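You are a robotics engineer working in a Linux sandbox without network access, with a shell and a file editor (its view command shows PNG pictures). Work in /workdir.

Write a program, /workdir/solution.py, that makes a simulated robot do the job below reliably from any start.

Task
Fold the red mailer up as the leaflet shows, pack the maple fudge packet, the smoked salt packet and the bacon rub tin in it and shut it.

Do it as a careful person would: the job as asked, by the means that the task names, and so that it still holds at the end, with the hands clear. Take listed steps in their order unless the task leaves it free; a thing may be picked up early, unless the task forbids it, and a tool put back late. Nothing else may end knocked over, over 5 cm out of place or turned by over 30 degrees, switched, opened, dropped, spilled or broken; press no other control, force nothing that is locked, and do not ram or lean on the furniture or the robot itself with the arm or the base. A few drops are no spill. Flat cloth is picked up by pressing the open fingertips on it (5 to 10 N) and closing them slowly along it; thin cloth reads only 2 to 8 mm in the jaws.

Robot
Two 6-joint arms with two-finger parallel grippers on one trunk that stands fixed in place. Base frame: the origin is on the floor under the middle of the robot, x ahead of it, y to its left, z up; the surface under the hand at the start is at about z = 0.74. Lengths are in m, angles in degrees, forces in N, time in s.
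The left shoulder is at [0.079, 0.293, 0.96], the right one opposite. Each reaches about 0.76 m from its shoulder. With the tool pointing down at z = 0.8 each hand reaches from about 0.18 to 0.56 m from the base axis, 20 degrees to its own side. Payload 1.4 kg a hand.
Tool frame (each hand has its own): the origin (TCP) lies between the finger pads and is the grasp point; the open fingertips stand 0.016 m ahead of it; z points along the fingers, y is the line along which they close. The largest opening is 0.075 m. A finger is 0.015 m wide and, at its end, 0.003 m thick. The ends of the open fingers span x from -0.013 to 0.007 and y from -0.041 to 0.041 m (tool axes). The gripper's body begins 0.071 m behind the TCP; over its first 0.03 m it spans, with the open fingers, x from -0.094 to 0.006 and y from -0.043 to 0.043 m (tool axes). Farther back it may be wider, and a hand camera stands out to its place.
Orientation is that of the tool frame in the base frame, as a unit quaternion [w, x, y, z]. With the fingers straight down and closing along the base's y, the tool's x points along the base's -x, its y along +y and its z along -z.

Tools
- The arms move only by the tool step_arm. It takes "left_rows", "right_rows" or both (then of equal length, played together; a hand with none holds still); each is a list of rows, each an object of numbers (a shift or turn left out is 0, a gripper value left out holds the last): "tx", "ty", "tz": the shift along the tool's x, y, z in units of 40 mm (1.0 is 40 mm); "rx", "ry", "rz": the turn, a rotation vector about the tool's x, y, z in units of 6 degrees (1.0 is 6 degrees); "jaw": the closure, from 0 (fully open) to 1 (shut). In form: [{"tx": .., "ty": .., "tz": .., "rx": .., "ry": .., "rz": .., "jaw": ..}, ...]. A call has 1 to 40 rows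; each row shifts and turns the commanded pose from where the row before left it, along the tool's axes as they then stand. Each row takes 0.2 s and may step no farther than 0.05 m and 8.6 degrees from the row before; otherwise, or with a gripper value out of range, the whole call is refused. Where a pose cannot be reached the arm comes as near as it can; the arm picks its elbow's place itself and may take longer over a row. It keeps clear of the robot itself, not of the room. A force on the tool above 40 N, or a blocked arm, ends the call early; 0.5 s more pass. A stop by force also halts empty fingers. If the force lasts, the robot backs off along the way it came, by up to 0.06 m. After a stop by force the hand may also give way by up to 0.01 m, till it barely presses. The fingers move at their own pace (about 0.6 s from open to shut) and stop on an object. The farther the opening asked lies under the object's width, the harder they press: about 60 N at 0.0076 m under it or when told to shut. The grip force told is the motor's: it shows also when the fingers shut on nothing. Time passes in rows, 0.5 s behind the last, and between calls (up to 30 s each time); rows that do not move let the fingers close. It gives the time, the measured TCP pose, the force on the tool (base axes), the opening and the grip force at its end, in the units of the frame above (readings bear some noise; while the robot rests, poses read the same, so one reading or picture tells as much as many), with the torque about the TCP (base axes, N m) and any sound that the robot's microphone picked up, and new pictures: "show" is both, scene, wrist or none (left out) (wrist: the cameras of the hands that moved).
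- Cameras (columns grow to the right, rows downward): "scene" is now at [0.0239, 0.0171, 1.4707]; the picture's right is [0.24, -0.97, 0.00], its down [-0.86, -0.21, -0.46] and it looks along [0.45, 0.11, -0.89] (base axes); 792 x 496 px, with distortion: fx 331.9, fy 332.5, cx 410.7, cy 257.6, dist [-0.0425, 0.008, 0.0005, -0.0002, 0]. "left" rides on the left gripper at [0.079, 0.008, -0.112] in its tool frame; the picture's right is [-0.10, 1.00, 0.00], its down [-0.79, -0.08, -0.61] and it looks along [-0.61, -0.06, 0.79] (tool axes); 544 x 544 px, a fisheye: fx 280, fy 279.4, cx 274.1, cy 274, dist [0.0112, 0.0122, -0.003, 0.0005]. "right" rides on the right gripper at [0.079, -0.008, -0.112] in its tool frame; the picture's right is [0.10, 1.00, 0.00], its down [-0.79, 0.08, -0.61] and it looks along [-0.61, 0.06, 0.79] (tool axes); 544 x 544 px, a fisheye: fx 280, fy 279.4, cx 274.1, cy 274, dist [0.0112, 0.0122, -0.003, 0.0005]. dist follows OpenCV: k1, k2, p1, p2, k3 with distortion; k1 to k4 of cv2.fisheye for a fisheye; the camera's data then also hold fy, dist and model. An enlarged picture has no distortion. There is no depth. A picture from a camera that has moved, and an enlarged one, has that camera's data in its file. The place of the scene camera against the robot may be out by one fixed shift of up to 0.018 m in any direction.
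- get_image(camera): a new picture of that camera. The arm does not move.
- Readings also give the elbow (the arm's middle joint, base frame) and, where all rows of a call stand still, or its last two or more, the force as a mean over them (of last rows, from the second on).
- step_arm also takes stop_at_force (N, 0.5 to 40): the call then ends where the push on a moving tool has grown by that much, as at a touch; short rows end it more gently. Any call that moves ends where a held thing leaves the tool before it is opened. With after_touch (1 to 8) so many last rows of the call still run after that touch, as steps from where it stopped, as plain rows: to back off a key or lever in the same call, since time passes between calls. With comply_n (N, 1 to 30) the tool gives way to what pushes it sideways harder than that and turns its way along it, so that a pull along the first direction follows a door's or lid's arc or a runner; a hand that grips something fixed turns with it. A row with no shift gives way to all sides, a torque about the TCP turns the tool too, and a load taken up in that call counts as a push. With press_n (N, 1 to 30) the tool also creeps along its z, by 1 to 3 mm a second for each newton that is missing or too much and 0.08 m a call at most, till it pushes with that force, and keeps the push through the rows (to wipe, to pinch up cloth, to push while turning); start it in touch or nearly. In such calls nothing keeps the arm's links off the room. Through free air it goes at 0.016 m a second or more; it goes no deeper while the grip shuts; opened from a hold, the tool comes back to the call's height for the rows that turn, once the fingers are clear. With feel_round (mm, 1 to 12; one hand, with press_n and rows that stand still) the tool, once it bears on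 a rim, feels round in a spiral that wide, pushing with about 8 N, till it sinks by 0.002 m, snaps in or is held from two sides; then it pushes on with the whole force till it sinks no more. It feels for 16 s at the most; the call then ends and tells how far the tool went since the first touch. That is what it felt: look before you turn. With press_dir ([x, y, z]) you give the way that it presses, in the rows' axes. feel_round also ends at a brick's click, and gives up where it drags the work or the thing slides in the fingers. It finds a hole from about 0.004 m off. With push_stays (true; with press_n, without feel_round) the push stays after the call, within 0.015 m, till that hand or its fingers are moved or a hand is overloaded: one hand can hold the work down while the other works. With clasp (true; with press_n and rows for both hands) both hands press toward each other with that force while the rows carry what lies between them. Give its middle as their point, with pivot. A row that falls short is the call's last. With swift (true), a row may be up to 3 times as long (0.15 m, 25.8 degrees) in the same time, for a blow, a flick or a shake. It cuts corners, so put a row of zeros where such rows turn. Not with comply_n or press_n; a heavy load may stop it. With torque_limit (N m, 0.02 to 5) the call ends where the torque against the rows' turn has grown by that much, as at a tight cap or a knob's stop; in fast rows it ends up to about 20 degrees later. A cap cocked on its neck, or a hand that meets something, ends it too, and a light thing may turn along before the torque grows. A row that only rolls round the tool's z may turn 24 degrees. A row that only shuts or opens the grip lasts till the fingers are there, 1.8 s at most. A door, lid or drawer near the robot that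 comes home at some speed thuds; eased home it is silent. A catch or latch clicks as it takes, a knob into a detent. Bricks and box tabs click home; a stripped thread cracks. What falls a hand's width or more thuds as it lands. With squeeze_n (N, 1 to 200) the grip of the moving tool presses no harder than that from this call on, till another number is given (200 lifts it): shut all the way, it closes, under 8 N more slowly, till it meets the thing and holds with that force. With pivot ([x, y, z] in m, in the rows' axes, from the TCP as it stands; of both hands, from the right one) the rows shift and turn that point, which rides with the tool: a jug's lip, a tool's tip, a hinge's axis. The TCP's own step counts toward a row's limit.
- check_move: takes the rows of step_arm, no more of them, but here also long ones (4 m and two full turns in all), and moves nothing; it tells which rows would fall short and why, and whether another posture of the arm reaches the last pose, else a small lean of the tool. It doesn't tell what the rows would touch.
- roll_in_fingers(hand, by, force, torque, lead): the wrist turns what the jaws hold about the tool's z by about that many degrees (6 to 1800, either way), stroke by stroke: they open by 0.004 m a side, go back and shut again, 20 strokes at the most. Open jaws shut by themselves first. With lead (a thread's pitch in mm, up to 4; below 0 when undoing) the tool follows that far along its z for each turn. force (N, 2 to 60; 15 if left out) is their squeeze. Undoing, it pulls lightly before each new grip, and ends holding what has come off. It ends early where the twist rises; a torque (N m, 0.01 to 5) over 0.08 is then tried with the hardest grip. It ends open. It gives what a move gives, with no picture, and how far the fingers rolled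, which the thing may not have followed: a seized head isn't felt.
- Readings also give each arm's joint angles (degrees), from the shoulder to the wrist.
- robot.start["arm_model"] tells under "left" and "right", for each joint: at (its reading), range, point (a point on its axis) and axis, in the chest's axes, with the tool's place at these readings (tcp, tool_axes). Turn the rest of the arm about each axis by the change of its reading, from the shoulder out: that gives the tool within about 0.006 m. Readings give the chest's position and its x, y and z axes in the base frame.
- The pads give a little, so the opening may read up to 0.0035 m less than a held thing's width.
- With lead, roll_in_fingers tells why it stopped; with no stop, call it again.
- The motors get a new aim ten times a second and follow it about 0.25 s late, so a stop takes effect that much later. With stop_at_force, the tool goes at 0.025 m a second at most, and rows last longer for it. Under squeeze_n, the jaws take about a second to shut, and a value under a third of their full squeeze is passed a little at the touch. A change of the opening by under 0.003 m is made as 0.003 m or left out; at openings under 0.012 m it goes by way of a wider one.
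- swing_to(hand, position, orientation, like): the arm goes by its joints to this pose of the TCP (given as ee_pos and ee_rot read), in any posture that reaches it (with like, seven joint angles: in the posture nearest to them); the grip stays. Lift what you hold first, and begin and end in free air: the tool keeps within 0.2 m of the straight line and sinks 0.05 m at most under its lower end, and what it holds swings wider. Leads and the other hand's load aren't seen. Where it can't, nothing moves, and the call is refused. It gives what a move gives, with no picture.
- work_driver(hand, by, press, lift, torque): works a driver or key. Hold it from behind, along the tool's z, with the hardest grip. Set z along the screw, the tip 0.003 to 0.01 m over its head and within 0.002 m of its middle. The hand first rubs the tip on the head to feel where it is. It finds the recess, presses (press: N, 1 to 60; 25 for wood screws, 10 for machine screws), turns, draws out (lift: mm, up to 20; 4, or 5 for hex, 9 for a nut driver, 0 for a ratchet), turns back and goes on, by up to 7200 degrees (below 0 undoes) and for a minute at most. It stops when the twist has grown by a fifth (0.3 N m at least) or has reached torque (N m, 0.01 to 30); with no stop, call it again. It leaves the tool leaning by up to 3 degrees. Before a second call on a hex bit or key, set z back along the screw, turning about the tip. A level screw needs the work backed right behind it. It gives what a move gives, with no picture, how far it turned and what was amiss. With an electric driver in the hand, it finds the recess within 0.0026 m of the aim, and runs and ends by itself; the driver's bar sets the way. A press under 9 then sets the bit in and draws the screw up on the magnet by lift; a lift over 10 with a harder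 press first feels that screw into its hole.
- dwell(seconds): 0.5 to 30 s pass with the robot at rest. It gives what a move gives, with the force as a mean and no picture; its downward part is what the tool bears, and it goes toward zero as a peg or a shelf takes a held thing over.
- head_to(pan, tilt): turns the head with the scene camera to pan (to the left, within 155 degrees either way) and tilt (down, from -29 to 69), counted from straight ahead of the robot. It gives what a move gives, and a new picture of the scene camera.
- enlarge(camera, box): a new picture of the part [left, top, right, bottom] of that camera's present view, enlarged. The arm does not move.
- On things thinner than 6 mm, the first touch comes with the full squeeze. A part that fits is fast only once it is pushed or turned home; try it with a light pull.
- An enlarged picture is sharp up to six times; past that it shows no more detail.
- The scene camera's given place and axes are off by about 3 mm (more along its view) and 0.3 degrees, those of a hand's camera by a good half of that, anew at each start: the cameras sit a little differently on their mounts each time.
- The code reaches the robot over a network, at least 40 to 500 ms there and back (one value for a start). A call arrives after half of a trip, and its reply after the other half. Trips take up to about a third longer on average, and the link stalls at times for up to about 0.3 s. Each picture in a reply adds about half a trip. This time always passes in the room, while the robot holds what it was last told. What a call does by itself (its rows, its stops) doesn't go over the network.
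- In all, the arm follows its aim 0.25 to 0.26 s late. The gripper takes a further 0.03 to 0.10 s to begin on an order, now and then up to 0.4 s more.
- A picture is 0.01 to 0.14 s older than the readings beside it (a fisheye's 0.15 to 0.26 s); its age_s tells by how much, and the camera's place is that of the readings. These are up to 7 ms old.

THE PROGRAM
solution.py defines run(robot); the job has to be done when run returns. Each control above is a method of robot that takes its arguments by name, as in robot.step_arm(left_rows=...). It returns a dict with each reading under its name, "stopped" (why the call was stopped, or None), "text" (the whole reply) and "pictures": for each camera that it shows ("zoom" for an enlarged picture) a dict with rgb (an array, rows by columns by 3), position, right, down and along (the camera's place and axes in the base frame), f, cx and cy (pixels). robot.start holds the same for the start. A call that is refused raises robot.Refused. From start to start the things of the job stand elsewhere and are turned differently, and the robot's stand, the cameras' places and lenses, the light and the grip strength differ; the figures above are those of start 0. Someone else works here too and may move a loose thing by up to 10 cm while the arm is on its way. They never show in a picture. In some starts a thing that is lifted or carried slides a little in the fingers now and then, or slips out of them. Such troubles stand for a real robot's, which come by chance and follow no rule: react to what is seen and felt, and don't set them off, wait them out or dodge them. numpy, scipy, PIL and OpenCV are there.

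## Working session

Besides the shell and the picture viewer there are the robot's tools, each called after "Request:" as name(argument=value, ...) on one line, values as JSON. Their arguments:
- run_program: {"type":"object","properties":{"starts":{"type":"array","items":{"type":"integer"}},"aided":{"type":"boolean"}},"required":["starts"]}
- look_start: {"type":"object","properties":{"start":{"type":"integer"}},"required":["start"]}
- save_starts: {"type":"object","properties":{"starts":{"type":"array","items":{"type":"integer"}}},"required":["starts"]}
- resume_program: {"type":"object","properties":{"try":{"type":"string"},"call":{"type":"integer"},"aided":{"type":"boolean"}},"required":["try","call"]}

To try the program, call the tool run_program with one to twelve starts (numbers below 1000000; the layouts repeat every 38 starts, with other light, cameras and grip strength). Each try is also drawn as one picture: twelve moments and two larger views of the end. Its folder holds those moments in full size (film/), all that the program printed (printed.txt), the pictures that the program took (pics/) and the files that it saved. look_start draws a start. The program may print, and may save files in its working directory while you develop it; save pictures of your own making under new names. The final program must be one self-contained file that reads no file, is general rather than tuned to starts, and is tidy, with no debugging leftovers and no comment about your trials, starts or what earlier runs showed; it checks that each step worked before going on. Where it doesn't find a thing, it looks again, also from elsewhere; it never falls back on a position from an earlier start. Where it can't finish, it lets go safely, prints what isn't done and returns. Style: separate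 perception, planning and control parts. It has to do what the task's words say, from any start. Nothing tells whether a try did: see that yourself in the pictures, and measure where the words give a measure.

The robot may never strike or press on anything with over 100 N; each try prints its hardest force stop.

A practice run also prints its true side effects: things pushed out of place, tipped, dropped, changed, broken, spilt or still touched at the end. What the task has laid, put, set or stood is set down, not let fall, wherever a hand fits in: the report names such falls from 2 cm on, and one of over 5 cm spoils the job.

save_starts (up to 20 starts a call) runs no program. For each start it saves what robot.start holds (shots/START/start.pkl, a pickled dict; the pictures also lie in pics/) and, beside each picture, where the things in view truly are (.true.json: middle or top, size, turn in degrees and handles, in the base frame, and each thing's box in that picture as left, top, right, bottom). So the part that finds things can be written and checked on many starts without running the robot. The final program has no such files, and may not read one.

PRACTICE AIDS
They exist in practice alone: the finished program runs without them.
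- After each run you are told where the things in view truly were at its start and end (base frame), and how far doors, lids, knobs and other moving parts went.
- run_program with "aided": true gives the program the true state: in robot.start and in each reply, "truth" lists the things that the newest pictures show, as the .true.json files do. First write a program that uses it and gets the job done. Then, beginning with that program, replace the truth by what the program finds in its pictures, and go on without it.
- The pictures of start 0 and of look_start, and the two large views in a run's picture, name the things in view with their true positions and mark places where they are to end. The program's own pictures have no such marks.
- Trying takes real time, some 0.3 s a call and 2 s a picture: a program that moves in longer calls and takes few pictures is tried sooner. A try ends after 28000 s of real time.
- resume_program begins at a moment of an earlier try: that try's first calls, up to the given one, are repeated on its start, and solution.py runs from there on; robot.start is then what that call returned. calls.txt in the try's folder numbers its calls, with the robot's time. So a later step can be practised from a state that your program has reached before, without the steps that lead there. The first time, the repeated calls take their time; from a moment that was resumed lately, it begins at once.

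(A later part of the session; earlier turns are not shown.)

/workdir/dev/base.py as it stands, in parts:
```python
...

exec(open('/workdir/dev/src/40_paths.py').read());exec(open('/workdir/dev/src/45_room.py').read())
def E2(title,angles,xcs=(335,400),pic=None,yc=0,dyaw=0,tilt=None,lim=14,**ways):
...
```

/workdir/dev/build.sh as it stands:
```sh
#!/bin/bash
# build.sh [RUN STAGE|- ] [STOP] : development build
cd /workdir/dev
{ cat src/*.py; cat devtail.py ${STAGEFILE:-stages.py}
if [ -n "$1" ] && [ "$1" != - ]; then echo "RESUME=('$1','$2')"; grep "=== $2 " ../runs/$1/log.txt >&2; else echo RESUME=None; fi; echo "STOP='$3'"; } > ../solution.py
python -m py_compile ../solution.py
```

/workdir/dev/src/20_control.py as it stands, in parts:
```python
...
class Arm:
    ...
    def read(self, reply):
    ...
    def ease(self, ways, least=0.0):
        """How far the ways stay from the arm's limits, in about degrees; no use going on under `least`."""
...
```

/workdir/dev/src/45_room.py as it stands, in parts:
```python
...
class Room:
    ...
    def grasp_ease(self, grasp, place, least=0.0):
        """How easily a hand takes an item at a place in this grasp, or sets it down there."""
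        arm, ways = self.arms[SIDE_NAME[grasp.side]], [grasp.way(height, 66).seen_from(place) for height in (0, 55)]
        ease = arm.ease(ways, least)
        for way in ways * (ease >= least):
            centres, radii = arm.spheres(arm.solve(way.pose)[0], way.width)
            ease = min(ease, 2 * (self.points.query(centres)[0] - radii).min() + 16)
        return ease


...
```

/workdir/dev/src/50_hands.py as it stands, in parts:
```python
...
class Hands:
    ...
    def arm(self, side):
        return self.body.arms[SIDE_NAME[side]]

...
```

```bash
cd /workdir/dev; cat src/60_job.py
```

```text
# ==========================================================================================
# The job
# ==========================================================================================

class Job:
    """The steps of the job. Each is checked in a picture, and tried again till it has worked."""

    MAIN_GRIP = FrontGrip(RIGHT, 32, 32, RIGHT)
    HOLDING_GRIPS = {side: FrontGrip(side, side * 50, 32, side) for side in (LEFT, RIGHT)}

    def __init__(self, robot):
        self.robot, self.body = robot, Body(robot)
        self.sight = Sight(robot, self.body.arms)
        self.hands, self.tracker = Hands(self.body, self.sight), self.sight.tracker
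        self.packed, self.tabs_home = [], {LEFT: 0, RIGHT: 0}

    def angle(self, crease):
        return self.tracker.angles[crease]

    def measured(self, crease, *others):
        self.sight.measure(crease, *others)
        return self.angle(crease)

    def achieve(self, aim, done, act, tries=4):
        """Act till `done` tells that the aim is reached."""
        for attempt in range(tries + 1):
            try:
                if done():
                    return
                if attempt < tries:
                    self.say(aim)  #dev
                    act()
            except Setback as setback:
                print(f"While trying to {aim}: {setback}")
                self.hands.back_off()
        raise Failure(f"could not {aim}")

    # ---------------------------------------------------------------- looking round

    def survey(self):
        for side in (LEFT, RIGHT):
            self.body.travel(SIDE_NAME[side], [Hands.resting_way(side)])
        for pan in (0, 25, -25):
            self.robot.head_to(pan=pan, tilt=62)
            if self.sight.find_mailer(anywhere=True):
                return self.sight.map_table()
        raise Failure("the mailer was not found")

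    def find_items(self, items):
        """Look for the items from the head, and for any that is missing from the hands."""
        hands, sight = self.hands, self.sight
        hands.stand_by(*(side for side in (LEFT, RIGHT) if side != hands.holder))
        picture = sight.picture("scene")
        missing = [item for item in items if not sight.find_item(item, picture)]
        for (x, y), side in itertools.product(((330, 380), (440, 200)), (LEFT, RIGHT)):
            if missing:
                hands.let_go()
                hands.travel(side, Way(Pose((x, -side * y, 220), turn(Z, -90) @ stance(side, 0, 15, -90)), width=OPEN), WORLD)
                picture = sight.picture(SIDE_NAME[side])
                missing = [item for item in missing if not sight.find_item(item, picture)]
                hands.stand_by(side)
        if missing:
            raise Setback(f"the {missing[0].name} was not found")

    # ---------------------------------------------------------------- moving things about

    def move_aside(self, item, zone):
        """Put an item down outside the zone, where it is easy to take."""
        hands, here = self.hands, self.sight.items[item]
        hands.let_go()
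        plan = parking(hands.room(item), self.sight, item, zone)
        if plan is None:
            shift = vec(430, np.sign(here.p[1]) * 330, 0) - here.p
            return hands.drag(here.p + Item.HEIGHT * Z, shift * min(1.0, 90 / norm(shift)))
        grasp, place = plan
        self.say(f"park {item.name} {here.p} {here.yaw:.0f} -> {place.p} {place.yaw:.0f}")  #dev
        hands.pick_up(item, grasp)
        hands.set_down(item, grasp, place, 40, 24)

    def clear(self, zone, later_zone=()):
        """Take the items out of a zone, to places that are outside the later zone too."""
        distances = BENCH.distances(BENCH.mask(zone))

        def in_the_way():
            places = self.sight.items
            return [item for item in ITEMS if distances[BENCH.cells(places[item](item.outline))].min() < 14]

        def is_clear():
            self.find_items(ITEMS)
            return not in_the_way()

        self.achieve("clear the table", is_clear, lambda: self.move_aside(in_the_way()[0], [*zone, *later_zone]), 9)

    def flat_place(self):
        return working_place(self.sight.table, -112, FLAT_ZONE)

    def box_place(self):
        return working_place(self.sight.table, -90, BOX_ZONE)

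    def make_room(self, goal):
        """Clear the items off the mailer's way to a place."""
        flat, box = self.flat_place(), self.box_place()
        zones = [box(polygon) for polygon in BOX_ZONE]
        if self.angle("back wall") < 60:
            self.clear(zones + [flat(polygon) for polygon in FLAT_ZONE]
                       + swept(route(self.sight.table, self.tracker.place, goal)))
        else:
            self.clear(zones + [self.tracker.place(polygon) for polygon in BOX_ZONE])

    def shift_mailer(self, goal, last_grip):
        """Slide the mailer by its front wall to a place. It ends held with the last grip."""
        hands = self.hands
        for _ in range(6):
            self.make_room(goal)
            grip, places = farthest_carry(self.body.arms, route(self.sight.table, self.tracker.place, goal), last_grip)
            hands.pinch(grip)
            if norm(self.tracker.place.p - places[0].p) < 30:
                ways = [slack(grip.pinch(90), 6 * Z).seen_from(place) for place in places]
                self.tracker.expect_place(places[len(places) // 2], 40, 15)
                hands.move(grip.side, ways + [grip.pinch(90).seen_from(places[-1])], WORLD, step=16, swing=4, rest=2)
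                self.tracker.expect_place(places[-1], 6, 3)
                self.say(f"carried {grip.side} {grip.x} {len(places)} to {places[-1].p} {places[-1].yaw:.0f}")  #dev
                if grip is last_grip and norm(places[-1].twist_to(goal)) < 1e-3:
                    return self.sight.measure()
            hands.let_go()
            self.sight.measure("front wall")
        raise Setback("the mailer could not be brought to its place")

    # ---------------------------------------------------------------- front and back wall

    def raise_front_wall(self):
        """Work the flat front wall up with one hand, in bites that each take a deeper hold of it."""
        hands, roll, down, forward = self.hands, 28, 23, 7
        self.make_room(self.flat_place())
        grip, ease = biting_grip(self.body.arms, self.tracker.place)
        self.say(f"bite grip {grip.side} {grip.x} ease {ease:.0f}")  #dev
        if ease < 5:
            middle = self.tracker.place(BLANK_MIDDLE.p + CARD * Z)
            return hands.drag(middle, 55 * unit(self.flat_place()(BLANK_MIDDLE.p + CARD * Z) - middle))
        side = grip.side
        hands.come_to(side, slack(grip.bite(0), 90 * Z, OPEN))
        for _ in range(6):
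            hands.move(side, [slack(grip.bite(0), (25 + self.angle("front wall") / 2) * Z, OPEN)], rest=2)
            self.sight.look(SIDE_NAME[side])
            first = self.angle("front wall")
            self.say(f"bite {first:.1f}")  #dev
            if first > 45:
                break
            span = 66 * cos(first)
            hands.move(side, [slack(grip.bite(0), 6 * Z), grip.bite(0), grip.bite(0, OPEN, down, 0, -2)], step=8, rest=2)
            hands.move(side, [grip.bite(0, span + 2, down, forward, -1, span - 8)], rest=4, squeeze_n=18)
            hands.move(side, [grip.bite(angle, span, down, forward * (1 - angle / 40), min(5.5, 2 * angle))
                              for angle in (1, 2, 3.5, 6, 9, 13, 18, 23, roll)])
            climb = grip.climb(first, roll, 14) if first > 5 else []
            if climb:
                hands.move(side, climb, rest=2, squeeze_n=200)
            self.body.wait(3)
            hands.move(side, [slack(way, width=min(way.width + 30, OPEN)) for way in climb[::-2]]
                       + [grip.bite(angle, width=OPEN) for angle in (24, 12, 2)], step=20, rest=0, squeeze_n=200)
            self.tracker.expect_angle("front wall", float(np.interp(first, [0, 10, 21], [10, 25, 62])), 9)
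        hands.withdraw(side, 50 * Z)
        hands.stand_by(side)

    def crease_front_wall(self):
        """Bend the front wall well past upright, so that it stays up."""
        grip = self.MAIN_GRIP
        self.hands.move(RIGHT, [grip.pinch(angle, 6) for angle in steps(90, 146, 8)], rest=2)
        self.note("overbent")  #dev
        self.body.wait(8)
        self.hands.move(RIGHT, [grip.pinch(angle, 3) for angle in (130, 115, 100, 90)], swing=7, rest=2)
        self.sight.measure()

    def start_back_wall(self):
        """Tip the bottom up by the front wall, while the other hand holds the back wall down."""
        hands, grip = self.hands, self.MAIN_GRIP
        self.shift_mailer(self.flat_place(), grip)
        self.crease_front_wall()
        hands.press(LEFT, (-66, 74), stance(LEFT, 30, 0, 0), 19)

        def tipped(angle, lift):
            way = grip.pinch(90 - angle / 6, -lift)
            return way.seen_from(Pose.hinged(PANELS["back wall"].hinge, -X, angle))

        hands.move(RIGHT, [tipped(angle, 3) for angle in steps(0, 34, 6)], rest=2)
        self.note("tipped")  #dev
        self.body.wait(6)
        hands.move(RIGHT, [tipped(angle, 0) for angle in (24, 12)], rest=0)
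        hands.withdraw(LEFT, 50 * Z, 60 * Z - 50 * X)
        self.tracker.expect_angle("back wall", 12, 5)
        hands.let_go()
        hands.stand_by(LEFT)

    def lift_back_wall(self):
        """Wedge a finger under the lid's wing and lift it, while the other hand holds the bottom."""
        hands, last = self.hands, 86
        hands.press(LEFT, (-45, -4), stance(LEFT, 15, 15, 0), 18)
        self.sight.measure()

        def way(angle):
            R = stance(RIGHT, *between({13: (54, 0, -90), 30: (58, -5, -90), 60: (58, -20, -90)}, angle))
            return push("right lid wing", {"back wall": angle}, (118, 186), R, crease="back wall")

        floor = standing_on(vec(118, 188, 1), way(0).pose.R)
        hands.come_to(RIGHT, Way(floor.shifted(50 * X + 50 * Z), width=0))
        hands.move(RIGHT, [Way(floor.shifted(45 * X + 10 * Z)), Way(floor.shifted(35 * X + 2 * Z)), Way(floor, -2 * X)]
                   + [way(angle) for angle in steps(16, last, 7)], step=9, rest=2)
        self.note("lifted")  #dev
        self.body.wait(6)
        hands.move(RIGHT, [slack(way(angle)) for angle in steps(last, 42, 15)], step=16, rest=0)
        hands.withdraw(RIGHT, 50 * X, 80 * Z + 20 * X)
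        hands.withdraw(LEFT, 80 * Z, 40 * Z - 80 * X)
        self.tracker.expect_angle("back wall", 42, 8)
        self.tracker.expect_angle("right lid wing", 10, 6)
        hands.stand_by(RIGHT, LEFT)

    def crease_back_wall(self):
        """Push the lid over till the back wall is well past upright, while the other hand holds a side."""
        hands, last = self.hands, 156
        hands.press(LEFT, (-200, 10), stance(LEFT, 20, 15, -70), 22)

        def way(angle):
            x, y, *lean = between({70: (64, 250, 55, 0), 86: (45, 245, 45, -10), 100: (25, 206, 35, -15),
                                   118: (25, 172, 25, -15), 130: (25, 135, 20, -12), 140: (25, 108, 20, -10)}, angle)
            name = "tuck flap" if y > 229 else "lid" if y > 119 else "back wall"
            return push(name, {"back wall": angle}, (x, y), stance(RIGHT, *lean, -90), crease="back wall")

        first = self.angle("back wall")
        begin = slack(way(first), -14 * unit(way(first).force), 0)
        hands.travel(RIGHT, slack(begin, 50 * X + 10 * Z))
        hands.move(RIGHT, [begin] + [way(angle) for angle in steps(first, last, 4)], step=12, rest=2)
        self.note("pushed")  #dev
        self.body.wait(8)
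        hands.move(RIGHT, [slack(way(angle)) for angle in steps(last, 78, 12)], step=18, rest=0)
        hands.withdraw(RIGHT, 50 * Z + 30 * X)
        hands.withdraw(LEFT, 90 * Z)
        for name, angle in (("back wall", 86), ("front wall", 75), ("lid", 5), ("left back ear", -12), ("right back ear", -12)):
            self.tracker.expect_angle(name, angle, 7)
        hands.stand_by(RIGHT, LEFT)

    def fold_front_wall(self):
        self.achieve("raise the front wall", lambda: self.measured("front wall") > 42, self.raise_front_wall, 6)

    def fold_back_wall(self):
        def act():
            angle = self.angle("back wall")
            step = self.start_back_wall if angle < 7 else self.lift_back_wall if angle < 30 else self.crease_back_wall
            step()

        self.achieve("raise the back wall", lambda: self.measured("back wall", "front wall") > 74, act, 8)

    # ---------------------------------------------------------------- ears and sides

    def hold_for(self, side):
        """Have the mailer at its place, with the other hand holding it while this side is worked on."""
        grip, goal = self.HOLDING_GRIPS[-side], self.box_place()
        if self.hands.grip != grip:
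            self.hands.let_go()
            self.sight.measure("front wall")
            twist = self.tracker.place.twist_to(goal)
            if norm(twist[:3]) > 22 or np.degrees(norm(twist[3:])) > 6:
                self.shift_mailer(goal, grip)
            else:
                self.make_room(goal)
        self.hands.pinch(grip, 10)

    def swing_ear(self, side, wall):
        hands, name = self.hands, part(side, f"{wall} ear")
        self.hold_for(side)
        flat = wall == "back" and self.angle(name) < 40
        stances, last = EAR_STANCES["back, flat" if flat else wall], 102 if flat else 156

        def way(angle):
            return ear_way(side, wall, stances, self.tracker.angles, angle)

        def clear_of_ear(angle):
            return slack(way(angle), -12 * unit(way(angle).force), 0)

        aside, first = side * 45 * X if wall == "back" else side * 15 * X + 50 * Z, self.angle(name)
        hands.come_to(side, slack(clear_of_ear(first), aside + 30 * Z))
        hands.move(side, [slack(clear_of_ear(first), aside), clear_of_ear(first)]
                   + [way(angle) for angle in steps(first, last, 10)], step=10, rest=2)
        self.body.wait(3)
        rest = 0.58 * last
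        hands.move(side, [slack(way(angle)) for angle in steps(last, rest - 15, 20)], step=16, rest=0)
        hands.withdraw(side, side * 45 * X + 10 * Z, side * 15 * X + 50 * Z)
        self.tracker.expect_angle(name, rest, 8)
        self.tracker.expect_angle("back wall", self.angle("back wall"), 5)

    def fold_ears(self, side):
        for wall in ("back", "front"):
            name = part(side, f"{wall} ear")
            self.achieve(f"turn the {name} in", lambda: self.measured(name) > 80, lambda: self.swing_ear(side, wall), 5)
        self.hands.stand_by(side)

    def right_back_wall(self, side):
        """Push the lid's wing from behind till the back wall stands upright."""
        def way(angle):
            return push(part(side, "lid wing"), {**self.tracker.angles, "back wall": angle}, (side * 118, 186),
                        stance(side, 50, 0, -90), crease="back wall", effort=0.2)

        self.hold_for(side)
        first = self.angle("back wall") - 8
        self.hands.travel(side, slack(way(first), side * 50 * X, 0))
        self.hands.move(side, [way(angle) for angle in steps(first, 96, 6)], rest=3)
        self.hands.move(side, [slack(way(first + 4))], rest=0)
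        self.hands.withdraw(side, side * 60 * X)
        self.tracker.expect_angle("back wall", 87, 4)

    def raise_outer_wall(self, side):
        """Tip the mailer so that a finger gets under the side's far end, and lift that upright."""
        hands, grip = self.hands, self.HOLDING_GRIPS[-side]
        floor = Way(standing_on(vec(side * 216, -8, 1.5), outer_wall_way(side, 0).pose.R), width=0)
        hands.come_to(side, slack(floor, side * 45 * X + 45 * Z))
        hands.move(-side, [grip.pinch(86).seen_from(Pose.hinged(-side * 230 * X, -side * Y, 5))], rest=2)
        hands.move(side, [slack(floor, side * 42 * X + 10 * Z), slack(floor, side * 28 * X), floor], step=9)
        hands.move(-side, [grip.pinch(86), grip.pinch(86, 15)], step=8)
        self.note("wedged")  #dev
        hands.move(side, [outer_wall_way(side, angle) for angle in steps(14, 90, 8)], rest=2)
        self.note("outer up")  #dev

    def roll_inner_wall(self, side):
        hands = self.hands
        hands.move(side, [roll_way(side, 90, roll) for roll in steps(0, 100, 10)], step=9)
        self.note("half rolled")  #dev
        for roll in (115, 130, 145, 160, 175):
            hands.nudge(side, roll_way(side, 90, roll))
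        self.note("rolled")  #dev
        for name, angle in (("outer wall", 90), ("wall top", 84), ("inner wall", 96), ("front ear", 90), ("back ear", 90)):
            self.tracker.expect_angle(part(side, name), angle, 2)

    def seat_tabs(self, side):
        """Squeeze the rolled wall together, and stroke its inner half down till the tabs click home."""
        hands, before = self.hands, self.body.clicks - self.tabs_home[side]
        for y in (-8, -16, 2):
            hands.nudge(side, seating_way(side, y, 16), rest=6, squeeze_n=40)
            hands.nudge(side, seating_way(side, y, 16), rest=3, squeeze_n=9)
            self.note(f"pinched {hands.arm(side).width:.1f}")  #dev
            for down in (10, 18, 26):
                hands.nudge(side, seating_way(side, y, 10, down), rest=2)
                self.tabs_home[side] = self.body.clicks - before
                if self.tabs_home[side] >= 2:
                    break
            self.note(f"down {down} {self.tabs_home[side]}")  #dev
            hands.nudge(side, seating_way(side, y, 13), rest=0)
            hands.move(side, [seating_way(side, y, 16, width=18)], rest=2, squeeze_n=200)
            if self.tabs_home[side] >= 2:
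                break
        hands.move(side, [seating_way(side, y, 16, width=44)], rest=2)
        hands.withdraw(side, 85 * Z - 35 * Y)

    def fold_side(self, side):
        def act():
            self.hold_for(side)
            if self.measured("back wall") < 84:
                self.right_back_wall(side)
            self.raise_outer_wall(side)
            self.roll_inner_wall(side)
            self.seat_tabs(side)
            self.hands.stand_by(side)

        self.achieve(f"fold the {SIDE_NAME[side]} side", lambda: self.tabs_home[side] >= 2, act, 1)
        self.hands.let_go()

    # ---------------------------------------------------------------- packing

    def lies_in_mailer(self, item):
        x, y, _ = self.tracker.place.inverse()(self.sight.items[item].p)
        return abs(x) < 85 and abs(y) < 50

    def put_in(self, item):
        hands, box = self.hands, self.tracker.place
        here, room, spot = self.sight.items[item], hands.room(item), SLOTS[item]
        eases = {grasp: min(room.grasp_ease(grasp, here), hands.arm(grasp.side).ease(
            [grasp.way().seen_from(box @ packing_place(item, grasp, spot))])) for grasp in packing_grasps(item)}
        grasp = max(eases, key=eases.get)
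        if eases[grasp] < 3:
            return self.move_aside(item, [box(rectangle(-170, 170, -130, 130))])
        hands.pick_up(item, grasp)
        place = packing_place(item, grasp, spot)
        hands.travel(grasp.side, slack(grasp.way().seen_from(place), 84 * Z), held=item)
        self.sight.look(SIDE_NAME[grasp.side])
        hands.set_down(item, grasp, self.tracker.place @ place, 84, 8)

    def pack(self):
        def is_in(item):
            self.find_items([item])
            self.sight.measure()
            self.say(f"{item.name} at {self.tracker.place.inverse()(self.sight.items[item].p)}")  #dev
            return self.lies_in_mailer(item)

        for item in SLOTS:
            self.achieve(f"pack the {item.name}", lambda: is_in(item), lambda: self.put_in(item), 7)

    # ---------------------------------------------------------------- the lid

    def swing_wing(self, side):
        hands, name, last = self.hands, part(side, "lid wing"), 160
        hands.hold_down(-side)

        def way(angle):
            return wing_way(side, self.tracker.angles, angle)

        def clear_of_wing(angle):
            return slack(way(angle), -14 * unit(way(angle).force), 0)

        first = self.angle(name)
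        hands.come_to(side, slack(clear_of_wing(first), side * 45 * X))
        hands.move(side, [clear_of_wing(first)] + [way(angle) for angle in steps(first, last, 10)], step=10, rest=2)
        self.note(f"{name} pushed from {first:.0f}")  #dev
        self.body.wait(4)
        rest = 0.6 * last
        hands.move(side, [slack(way(angle)) for angle in steps(last, rest - 15, 20)], step=16, rest=0)
        hands.withdraw(side, side * 45 * X + 20 * Z)
        self.tracker.expect_angle(name, rest, 8)
        self.tracker.expect_angle("lid", self.angle("lid"), 4)
        hands.stand_by(side)

    def bend_tuck(self, side):
        hands, last = self.hands, 78
        hands.hold_down(-side)

        def way(angle, width=None, back=0.0):
            return tuck_pinch(side, self.tracker.angles, angle, width, back)

        first = self.angle("tuck flap")
        hands.come_to(side, way(first, 50, 70))
        hands.move(side, [way(first, 50, 35), way(first)], rest=2)
        hands.move(side, [way(first, 0)], rest=3)
        if hands.arm(side).width < 1:
            raise Setback("the tuck flap is not between the fingers")
        torque = X * PANELS["tuck flap"].torque
        hands.move(side, [Way(way(angle).pose, torque=torque) for angle in steps(first, last, 8)], rest=2)
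        self.note("tuck bent")  #dev
        self.body.wait(5)
        rest = 0.52 * last
        hands.move(side, [way(angle) for angle in steps(last, rest, 12)] + [way(rest, 40)], rest=1)
        hands.move(side, [way(rest, back=60)], step=16, rest=0)
        self.tracker.expect_angle("tuck flap", rest, 8)
        self.tracker.expect_angle("lid", self.angle("lid"), 4)
        hands.stand_by(side)

    def shut_lid(self, side):
        hands = self.hands
        hands.hold_down(-side)
        lid, rest = self.angle("lid"), self.angle("tuck flap")

        def way(lid, tuck):
            return closing_way(side, self.tracker.angles, lid, tuck, rest)

        behind = vec(0, cos(lid + rest), sin(lid + rest))
        hands.come_to(side, slack(way(lid, rest), 15 * behind + 12 * Z + side * 110 * X))
        hands.move(side, [slack(way(lid, rest), 12 * behind), way(lid, rest)], step=10, rest=0)
        stages = {0: (lid, rest), 1: (12, rest + 14), 2: (22, 75), 3: (35, 96), 4: (48, 116), 5: (58, 118), 6: (67, 114)}
        for k in range(6):
            hands.move(side, [way(*between(stages, at)) for at in np.linspace(k, k + 1, 5)[1:]], step=8, rest=2)
            self.note(f"closing {stages[k + 1]}")  #dev
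        hands.nudge(side, lid_way(side, self.tracker.angles, 68), step=5, rest=2)
        hands.move(side, [lid_way(side, self.tracker.angles, angle, 1.5) for angle in steps(68, 90, 5)]
                   + [lid_way(side, self.tracker.angles, 90, 2.5)], step=8, rest=2)
        self.body.wait(8)
        for name in ("lid", "tuck flap"):
            self.tracker.expect_angle(name, 90, 3)
        hands.withdraw(side, 60 * Z)
        hands.stand_by(side)
        hands.let_go()

    def fold_flaps(self):
        for side in (LEFT, RIGHT):
            name = part(side, "lid wing")
            self.achieve(f"turn the {name} in", lambda: self.measured(name) > 88, lambda: self.swing_wing(side))
        self.achieve("bend the tuck flap", lambda: self.measured("tuck flap") > 28, lambda: self.bend_tuck(RIGHT))

    def shut(self):
        self.achieve("shut the lid", lambda: self.measured("lid") > 84, lambda: self.shut_lid(RIGHT), 1)
```

Request:
run_program(starts=[17,8], aided=true)

```text
start 17: the program ran to its end; ended at 11 s after 11 calls; force stops 0; side effects: none; picture: runs/050_start17/film.png
truly, at the start (base frame, m): red mailer middle [0.456, 0.002, 0.741], turned -93.0 degrees; maple fudge packet middle [0.568, 0.217, 0.749], turned 133.0 degrees; red mailer inside top [0.46, 0.002, 0.743], turned -93.0 degrees; smoked salt packet middle [0.448, 0.338, 0.749], turned -59.0 degrees; bacon rub tin middle [0.681, -0.278, 0.749], turned 152.0 degrees; red mailer right front ear middle [0.364, -0.114, 0.741], turned to -0.0 degrees (shut 90.0, open 0.0); red mailer left front ear middle [0.375, 0.126, 0.741], turned to -0.0 degrees (shut 90.0, open 0.0); red mailer left inner wall middle [0.465, 0.201, 0.741], turned to 0.0 degrees (shut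 90.0, open 0.0); red mailer left wall top middle [0.464, 0.167, 0.741], turned to 0.0 degrees (shut 90.0, open 0.0); red mailer front wall middle [0.369, 0.006, 0.741], turned to 0.0 degrees (shut 90.0, open 0.0); red mailer right outer wall middle [0.45, -0.128, 0.741], turned to -0.0 degrees (shut 90.0, open 0.0); red mailer right wall top middle [0.449, -0.163, 0.741], turned to 0.0 degrees (shut 90.0, open 0.0); red mailer left outer wall middle [0.462, 0.132, 0.741], turned to -0.0 degrees (shut 90.0, open 0.0); red mailer right inner wall middle [0.447, -0.197, 0.741], turned to 0.0 degrees (shut 90.0, open 0.0); red mailer right back ear middle [0.537, -0.122, 0.741], turned to 0.0 degrees (shut 90.0, open 0.0); red mailer left back ear middle [0.548, 0.118, 0.741], turned to 0.0 degrees (shut 90.0, open 0.0)
truly, at the end (base frame, m): red mailer middle [0.456, 0.002, 0.741], turned -93.0 degrees; maple fudge packet middle [0.568, 0.217, 0.749], turned 133.0 degrees; red mailer inside top [0.46, 0.002, 0.743], turned -93.0 degrees; smoked salt packet middle [0.448, 0.338, 0.749], turned -59.0 degrees; bacon rub tin middle [0.681, -0.278, 0.749], turned 152.0 degrees; copper coil middle [0.379, 0.619, 0.757], turned -90.0 degrees; large drip ring middle [0.379, -0.624, 0.746], turned -90.0 degrees; coil rest middle [0.379, 0.619, 0.747], turned -90.0 degrees; red mailer right inner wall middle [0.447, -0.197, 0.741], turned to 0.0 degrees (shut 90.0, open 0.0); red mailer left inner wall middle [0.465, 0.201, 0.741], turned to 0.0 degrees (shut 90.0, open 0.0); red mailer left front ear middle [0.375, 0.126, 0.741], turned to -0.0 degrees (shut 90.0, open 0.0); red mailer left wall top middle [0.464, 0.167, 0.741], turned to 0.0 degrees (shut 90.0, open 0.0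); red mailer right wall top middle [0.449, -0.163, 0.741], turned to 0.0 degrees (shut 90.0, open 0.0); red mailer right front ear middle [0.364, -0.114, 0.741], turned to -0.0 degrees (shut 90.0, open 0.0); red mailer left outer wall middle [0.462, 0.132, 0.741], turned to -0.0 degrees (shut 90.0, open 0.0); red mailer right outer wall middle [0.45, -0.128, 0.741], turned to -0.0 degrees (shut 90.0, open 0.0)
truly, parts that move: red mailer right front ear turns from 90 (shut) to 0 (open) degrees: -0 at the start, -0 to -0 on the way, -0 at the end; red mailer left front ear turns from 90 (shut) to 0 (open) degrees: -0 at the start, -0 to -0 on the way, -0 at the end; red mailer left inner wall turns from 90 (shut) to 0 (open) degrees: 0 at the start, 0 to 0 on the way, 0 at the end; red mailer left wall top turns from 90 (shut) to 0 (open) degrees: 0 at the start, 0 to 0 on the way, 0 at the end; red mailer front wall turns from 90 (shut) to 0 (open) degrees: 0 at the start, 0 to 0 on the way, 0 at the end; red mailer right outer wall turns from 90 (shut) to 0 (open) degrees: -0 at the start, -0 to -0 on the way, -0 at the end; red mailer right wall top turns from 90 (shut) to 0 (open) degrees: 0 at the start, 0 to 0 on the way, 0 at the end; red mailer left outer wall turns from 90 (shut) to 0 (open) degrees: -0 at the start, -0 to -0 on the way, -0 at the end

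start 8: the program ran to its end; ended at 11 s after 11 calls; force stops 0; side effects: none; picture: runs/050_start8/film.png
truly, at the start (base frame, m): red mailer middle [0.445, -0.013, 0.741], turned -60.0 degrees; maple fudge packet middle [0.403, 0.376, 0.749], turned 154.0 degrees; red mailer inside top [0.448, -0.011, 0.743], turned -60.0 degrees; smoked salt packet middle [0.505, 0.308, 0.749], turned 41.0 degrees; bacon rub tin middle [0.464, -0.343, 0.749], turned 1.0 degrees; red mailer left inner wall middle [0.345, 0.159, 0.741], turned to 0.0 degrees (shut 90.0, open 0.0); red mailer left wall top middle [0.362, 0.13, 0.741], turned to 0.0 degrees (shut 90.0, open 0.0); red mailer left outer wall middle [0.38, 0.1, 0.741], turned to -0.0 degrees (shut 90.0, open 0.0); red mailer left back ear middle [0.46, 0.134, 0.741], turned to 0.0 degrees (shut 90.0, open 0.0); red mailer left front ear middle [0.31, 0.047, 0.741], turned to -0.0 degrees (shut 90.0, open 0.0); red mailer left lid wing middle [0.541, 0.17, 0.741], turned to 0.0 degrees (shut 90.0, open 0.0); red mailer back wall middle [0.521, 0.031, 0.741], turned to -0.0 degrees (shut 90.0, open 0.0); red mailer front wall middle [0.369, -0.057, 0.741], turned to 0.0 degrees (shut 90.0, open 0.0); large drip ring middle [0.379, -0.624, 0.746], turned -90.0 degrees; red mailer lid middle [0.596, 0.075, 0.741], turned to -0.0 degrees (shut 90.0, open 0.0); red mailer tuck flap middle [0.667, 0.116, 0.741], turned to -0.0 degrees (shut 90.0, open 0.0)
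truly, at the end (base frame, m): red mailer middle [0.445, -0.013, 0.741], turned -60.0 degrees; maple fudge packet middle [0.403, 0.376, 0.749], turned 154.0 degrees; red mailer inside top [0.448, -0.011, 0.743], turned -60.0 degrees; smoked salt packet middle [0.505, 0.308, 0.749], turned 41.0 degrees; bacon rub tin middle [0.464, -0.343, 0.749], turned 1.0 degrees; copper coil middle [0.379, 0.619, 0.757], turned -90.0 degrees; coil rest middle [0.379, 0.619, 0.747], turned -90.0 degrees; large drip ring middle [0.379, -0.624, 0.746], turned -90.0 degrees; red mailer left inner wall middle [0.345, 0.159, 0.741], turned to 0.0 degrees (shut 90.0, open 0.0); red mailer left wall top middle [0.362, 0.13, 0.741], turned to 0.0 degrees (shut 90.0, open 0.0); red mailer right front ear middle [0.43, -0.16, 0.741], turned to -0.0 degrees (shut 90.0, open 0.0); red mailer left outer wall middle [0.38, 0.1, 0.741], turned to -0.0 degrees (shut 90.0, open 0.0); red mailer left back ear middle [0.46, 0.134, 0.741], turned to 0.0 degrees (shut 90.0, open 0.0); red mailer right inner wall middle [0.545, -0.185, 0.741], turned to 0.0 degrees (shut 90.0, open 0.0); red mailer left lid wing middle [0.541, 0.17, 0.741], turned to 0.0 degrees (shut 90.0, open 0.0); red mailer right wall top middle [0.528, -0.155, 0.741], turned to 0.0 degrees (shut 90.0, open 0.0)
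truly, parts that move: red mailer left inner wall turns from 90 (shut) to 0 (open) degrees: 0 at the start, 0 to 0 on the way, 0 at the end; red mailer left wall top turns from 90 (shut) to 0 (open) degrees: 0 at the start, 0 to 0 on the way, 0 at the end; red mailer left outer wall turns from 90 (shut) to 0 (open) degrees: -0 at the start, -0 to -0 on the way, -0 at the end; red mailer left back ear turns from 90 (shut) to 0 (open) degrees: 0 at the start, 0 to 0 on the way, 0 at the end; red mailer left front ear turns from 90 (shut) to 0 (open) degrees: -0 at the start, -0 to -0 on the way, -0 at the end; red mailer left lid wing turns from 90 (shut) to 0 (open) degrees: 0 at the start, 0 to 0 on the way, 0 at the end; red mailer back wall turns from 90 (shut) to 0 (open) degrees: -0 at the start, -0 to -0 on the way, -0 at the end; red mailer front wall turns from 90 (shut) to 0 (open) degrees: 0 at the start, 0 to 0 on the way, 0 at the end
```

```bash
cd /workdir; for d in $(ls -d runs/* | tail -2); do echo "#### $d"; cat $d/log.txt | cut -c1-200; done
```

```text
#### runs/050_start17
=== survey call 5
[6 8s]   measured fw~-2 | at[456.   2. -93.   0.]
[6 8s] raise the front wall
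[10 8s] clear the table
Traceback (most recent call last):
  File "solution.py", line 2293, in run
    f(J); checkpoint(J, n)
    ~^^^
  File "solution.py", line 1955, in fold_front_wall
    self.achieve("raise the front wall", lambda: self.measured("front wall") > 42, self.raise_front_wall, 6)
    ~~~~~~~~~~~~^^^^^^^^^^^^^^^^^^^^^^^^^^^^^^^^^^^^^^^^^^^^^^^^^^^^^^^^^^^^^^^^^^^^^^^^^^^^^^^^^^^^^^^^^^^^
  File "solution.py", line 1746, in achieve
    act()
    ~~~^^
  File "solution.py", line 1848, in raise_front_wall
    self.make_room(self.flat_place())
    ~~~~~~~~~~~~~~^^^^^^^^^^^^^^^^^^^
  File "solution.py", line 1819, in make_room
    self.clear(zones + [flat(polygon) for polygon in FLAT_ZONE]
    ~~~~~~~~~~^^^^^^^^^^^^^^^^^^^^^^^^^^^^^^^^^^^^^^^^^^^^^^^^^
  File "solution.py", line 1806, in clear
    self.achieve("clear the table", is_clear, lambda: self.move_aside(in_the_way()[0], [*zone, *later_zone]), 9)
    ~~~~~~~~~~~~^^^^^^^^^^^^^^^^^^^^^^^^^^^^^^^^^^^^^^^^^^^^^^^^^^^^^^^^^^^^^^^^^^^^^^^^^^^^^^^^^^^^^^^^^^^^^^^^
  File "solution.py", line 1746, in achieve
    act()
    ~~~^^
  File "solution.py", line 1806, in <lambda>
    self.achieve("clear the table", is_clear, lambda: self.move_aside(in_the_way()[0], [*zone, *later_zone]), 9)
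                                                      ~~~~~~~~~~~~~~~^^^^^^^^^^^^^^^^^^^^^^^^^^^^^^^^^^^^^^^
  File "solution.py", line 1785, in move_aside
    plan = parking(hands.room(item), self.sight, item, zone)
  File "solution.py", line 1534, in parking
    eases = {grasp: room.grasp_ease(grasp, here) for grasp in grasps}
                    ~~~~~~~~~~~~~~~^^^^^^^^^^^^^
  File "solution.py", line 1523, in grasp_ease
    for way in ways * (ease >= least):
               ~~~~~^~~~~~~~~~~~~~~~~
TypeError: can't multiply sequence by non-int of type 'numpy.bool'
[11 8s]   end real 28 cpu 2: 
#### runs/050_start8
=== survey call 5
[6 7s]   measured fw~-1 | at[445. -13. -60.   0.]
[6 7s] raise the front wall
[10 7s] clear the table
Traceback (most recent call last):
  File "solution.py", line 2293, in run
    f(J); checkpoint(J, n)
    ~^^^
  File "solution.py", line 1955, in fold_front_wall
    self.achieve("raise the front wall", lambda: self.measured("front wall") > 42, self.raise_front_wall, 6)
    ~~~~~~~~~~~~^^^^^^^^^^^^^^^^^^^^^^^^^^^^^^^^^^^^^^^^^^^^^^^^^^^^^^^^^^^^^^^^^^^^^^^^^^^^^^^^^^^^^^^^^^^^
  File "solution.py", line 1746, in achieve
    act()
    ~~~^^
  File "solution.py", line 1848, in raise_front_wall
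    self.make_room(self.flat_place())
    ~~~~~~~~~~~~~~^^^^^^^^^^^^^^^^^^^
  File "solution.py", line 1819, in make_room
    self.clear(zones + [flat(polygon) for polygon in FLAT_ZONE]
    ~~~~~~~~~~^^^^^^^^^^^^^^^^^^^^^^^^^^^^^^^^^^^^^^^^^^^^^^^^^
  File "solution.py", line 1806, in clear
    self.achieve("clear the table", is_clear, lambda: self.move_aside(in_the_way()[0], [*zone, *later_zone]), 9)
    ~~~~~~~~~~~~^^^^^^^^^^^^^^^^^^^^^^^^^^^^^^^^^^^^^^^^^^^^^^^^^^^^^^^^^^^^^^^^^^^^^^^^^^^^^^^^^^^^^^^^^^^^^^^^
  File "solution.py", line 1746, in achieve
    act()
    ~~~^^
  File "solution.py", line 1806, in <lambda>
    self.achieve("clear the table", is_clear, lambda: self.move_aside(in_the_way()[0], [*zone, *later_zone]), 9)
                                                      ~~~~~~~~~~~~~~~^^^^^^^^^^^^^^^^^^^^^^^^^^^^^^^^^^^^^^^
  File "solution.py", line 1785, in move_aside
    plan = parking(hands.room(item), self.sight, item, zone)
  File "solution.py", line 1534, in parking
    eases = {grasp: room.grasp_ease(grasp, here) for grasp in grasps}
                    ~~~~~~~~~~~~~~~^^^^^^^^^^^^^
  File "solution.py", line 1523, in grasp_ease
    for way in ways * (ease >= least):
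               ~~~~~^~~~~~~~~~~~~~~~~
TypeError: can't multiply sequence by non-int of type 'numpy.bool'
[11 7s]   end real 28 cpu 3: 
```

```bash
cd /workdir/dev; python - <<'E'
import re
p='src/45_room.py'; s=open(p).read()
s=s.replace("""        ease = arm.ease(ways, least)
        for way in ways * (ease >= least):
            centres""","""        ease = arm.ease(ways, least)
        if ease < least:
            return ease
        for way in ways:
            centres""")
open(p,'w').write(s)
E
./build.sh - -
```

```text
(no output)
```

Request:
run_program(starts=[17,8], aided=true)

```text
start 17: the program ran to its end; ended at 330 s after 208 calls; force stops 0; side effects: none; picture: runs/051_start17/film.png
truly, at the start (base frame, m): red mailer middle [0.456, 0.002, 0.741], turned -93.0 degrees; maple fudge packet middle [0.568, 0.217, 0.749], turned 133.0 degrees; red mailer inside top [0.46, 0.002, 0.743], turned -93.0 degrees; smoked salt packet middle [0.448, 0.338, 0.749], turned -59.0 degrees; bacon rub tin middle [0.681, -0.278, 0.749], turned 152.0 degrees; red mailer right front ear middle [0.364, -0.114, 0.741], turned to -0.0 degrees (shut 90.0, open 0.0); red mailer left front ear middle [0.375, 0.126, 0.741], turned to -0.0 degrees (shut 90.0, open 0.0); red mailer left inner wall middle [0.465, 0.201, 0.741], turned to 0.0 degrees (shut 90.0, open 0.0); red mailer left wall top middle [0.464, 0.167, 0.741], turned to 0.0 degrees (shut 90.0, open 0.0); red mailer front wall middle [0.369, 0.006, 0.741], turned to 0.0 degrees (shut 90.0, open 0.0); red mailer right outer wall middle [0.45, -0.128, 0.741], turned to -0.0 degrees (shut 90.0, open 0.0); red mailer right wall top middle [0.449, -0.163, 0.741], turned to 0.0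 degrees (shut 90.0, open 0.0); red mailer left outer wall middle [0.462, 0.132, 0.741], turned to -0.0 degrees (shut 90.0, open 0.0); red mailer right inner wall middle [0.447, -0.197, 0.741], turned to 0.0 degrees (shut 90.0, open 0.0); red mailer right back ear middle [0.537, -0.122, 0.741], turned to 0.0 degrees (shut 90.0, open 0.0); red mailer left back ear middle [0.548, 0.118, 0.741], turned to 0.0 degrees (shut 90.0, open 0.0)
truly, at the end (base frame, m): red mailer middle [0.384, -0.021, 0.76], turned -113.0 degrees; maple fudge packet middle [0.361, 0.374, 0.749], turned 132.0 degrees; red mailer inside top [0.388, -0.022, 0.76], turned -113.0 degrees; smoked salt packet middle [0.47, 0.352, 0.749], turned 4.0 degrees; bacon rub tin middle [0.681, -0.278, 0.749], turned 152.0 degrees; red mailer right inner wall middle [0.308, -0.204, 0.761], turned to -0.1 degrees (shut 90.0, open 0.0); red mailer right wall top middle [0.321, -0.173, 0.761], turned to -0.0 degrees (shut 90.0, open 0.0); copper coil middle [0.379, 0.619, 0.757], turned -90.0 degrees; coil rest middle [0.379, 0.619, 0.747], turned -90.0 degrees; large drip ring middle [0.379, -0.624, 0.746], turned -90.0 degrees; red mailer right front ear middle [0.292, -0.112, 0.808], turned to -6.9 degrees (shut 90.0, open 0.0); red mailer right outer wall middle [0.334, -0.141, 0.76], turned to 0.6 degrees (shut 90.0, open 0.0); red mailer left front ear middle [0.384, 0.109, 0.808], turned to -6.9 degrees (shut 90.0, open 0.0); red mailer left inner wall middle [0.461, 0.163, 0.762], turned to -0.0 degrees (shut 90.0, open 0.0); red mailer right back ear middle [0.415, -0.163, 0.742], turned to 1.2 degrees (shut 90.0, open 0.0); red mailer left wall top middle [0.448, 0.132, 0.761], turned to 0.0 degrees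 (shut 90.0, open 0.0)
truly, parts that move: red mailer right front ear turns from 90 (shut) to 0 (open) degrees: -0 at the start, -18.6 to 0.2 on the way, -6.9 at the end; red mailer left front ear turns from 90 (shut) to 0 (open) degrees: -0 at the start, -18.6 to -0 on the way, -6.9 at the end; red mailer left inner wall turns from 90 (shut) to 0 (open) degrees: 0 at the start, 0 to 0 on the way, -0 at the end; red mailer left wall top turns from 90 (shut) to 0 (open) degrees: 0 at the start, -0.1 to 0 on the way, 0 at the end; red mailer front wall turns from 90 (shut) to 0 (open) degrees: 0 at the start, 0 to 144.7 on the way, 83.6 at the end; red mailer right outer wall turns from 90 (shut) to 0 (open) degrees: -0 at the start, -0 to 3.7 on the way, 0.6 at the end; red mailer right wall top turns from 90 (shut) to 0 (open) degrees: 0 at the start, -0.2 to 0.1 on the way, -0 at the end; red mailer left outer wall turns from 90 (shut) to 0 (open) degrees: -0 at the start, -0 to 4.2 on the way, 0.9 at the end

start 8: the program ran to its end; ended at 312 s after 179 calls; force stops 0; side effects: none; picture: runs/051_start8/film.png
truly, at the start (base frame, m): red mailer middle [0.445, -0.013, 0.741], turned -60.0 degrees; maple fudge packet middle [0.403, 0.376, 0.749], turned 154.0 degrees; red mailer inside top [0.448, -0.011, 0.743], turned -60.0 degrees; smoked salt packet middle [0.505, 0.308, 0.749], turned 41.0 degrees; bacon rub tin middle [0.464, -0.343, 0.749], turned 1.0 degrees; red mailer left inner wall middle [0.345, 0.159, 0.741], turned to 0.0 degrees (shut 90.0, open 0.0); red mailer left wall top middle [0.362, 0.13, 0.741], turned to 0.0 degrees (shut 90.0, open 0.0); red mailer left outer wall middle [0.38, 0.1, 0.741], turned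 to -0.0 degrees (shut 90.0, open 0.0); red mailer left back ear middle [0.46, 0.134, 0.741], turned to 0.0 degrees (shut 90.0, open 0.0); red mailer left front ear middle [0.31, 0.047, 0.741], turned to -0.0 degrees (shut 90.0, open 0.0); red mailer left lid wing middle [0.541, 0.17, 0.741], turned to 0.0 degrees (shut 90.0, open 0.0); red mailer back wall middle [0.521, 0.031, 0.741], turned to -0.0 degrees (shut 90.0, open 0.0); red mailer front wall middle [0.369, -0.057, 0.741], turned to 0.0 degrees (shut 90.0, open 0.0); large drip ring middle [0.379, -0.624, 0.746], turned -90.0 degrees; red mailer lid middle [0.596, 0.075, 0.741], turned to -0.0 degrees (shut 90.0, open 0.0); red mailer tuck flap middle [0.667, 0.116, 0.741], turned to -0.0 degrees (shut 90.0, open 0.0)
truly, at the end (base frame, m): red mailer middle [0.409, -0.013, 0.76], turned -110.0 degrees; maple fudge packet middle [0.403, 0.376, 0.749], turned 154.0 degrees; red mailer inside top [0.413, -0.015, 0.76], turned -110.0 degrees; smoked salt packet middle [0.475, 0.342, 0.749], turned 1.0 degrees; bacon rub tin middle [0.464, -0.343, 0.749], turned 1.0 degrees; red mailer right inner wall middle [0.343, -0.201, 0.761], turned to -0.1 degrees (shut 90.0, open 0.0); copper coil middle [0.379, 0.619, 0.757], turned -90.0 degrees; red mailer right wall top middle [0.354, -0.169, 0.76], turned to -0.1 degrees (shut 90.0, open 0.0); coil rest middle [0.379, 0.619, 0.747], turned -90.0 degrees; large drip ring middle [0.379, -0.624, 0.746], turned -90.0 degrees; red mailer right front ear middle [0.323, -0.11, 0.808], turned to -5.8 degrees (shut 90.0, open 0.0); red mailer left front ear middle [0.403, 0.116, 0.808], turned to -5.5 degrees (shut 90.0, open 0.0); red mailer right outer wall middle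 [0.366, -0.136, 0.76], turned to 0.6 degrees (shut 90.0, open 0.0); red mailer left inner wall middle [0.477, 0.174, 0.761], turned to -0.0 degrees (shut 90.0, open 0.0); red mailer right back ear middle [0.448, -0.154, 0.742], turned to 1.3 degrees (shut 90.0, open 0.0); red mailer left wall top middle [0.465, 0.142, 0.761], turned to 0.0 degrees (shut 90.0, open 0.0)
truly, parts that move: red mailer left inner wall turns from 90 (shut) to 0 (open) degrees: 0 at the start, -0.1 to 0 on the way, -0 at the end; red mailer left wall top turns from 90 (shut) to 0 (open) degrees: 0 at the start, -0.1 to 0.1 on the way, 0 at the end; red mailer left outer wall turns from 90 (shut) to 0 (open) degrees: -0 at the start, -0 to 4.6 on the way, 0.8 at the end; red mailer left back ear turns from 90 (shut) to 0 (open) degrees: 0 at the start, 0 to 1.7 on the way, 0.2 at the end; red mailer left front ear turns from 90 (shut) to 0 (open) degrees: -0 at the start, -17.4 to -0 on the way, -5.5 at the end; red mailer left lid wing turns from 90 (shut) to 0 (open) degrees: 0 at the start, 0 to 1.4 on the way, 1.3 at the end; red mailer back wall turns from 90 (shut) to 0 (open) degrees: -0 at the start, -0.6 to 44.4 on the way, 18.4 at the end; red mailer front wall turns from 90 (shut) to 0 (open) degrees: 0 at the start, 0 to 144.2 on the way, 84.5 at the end
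```

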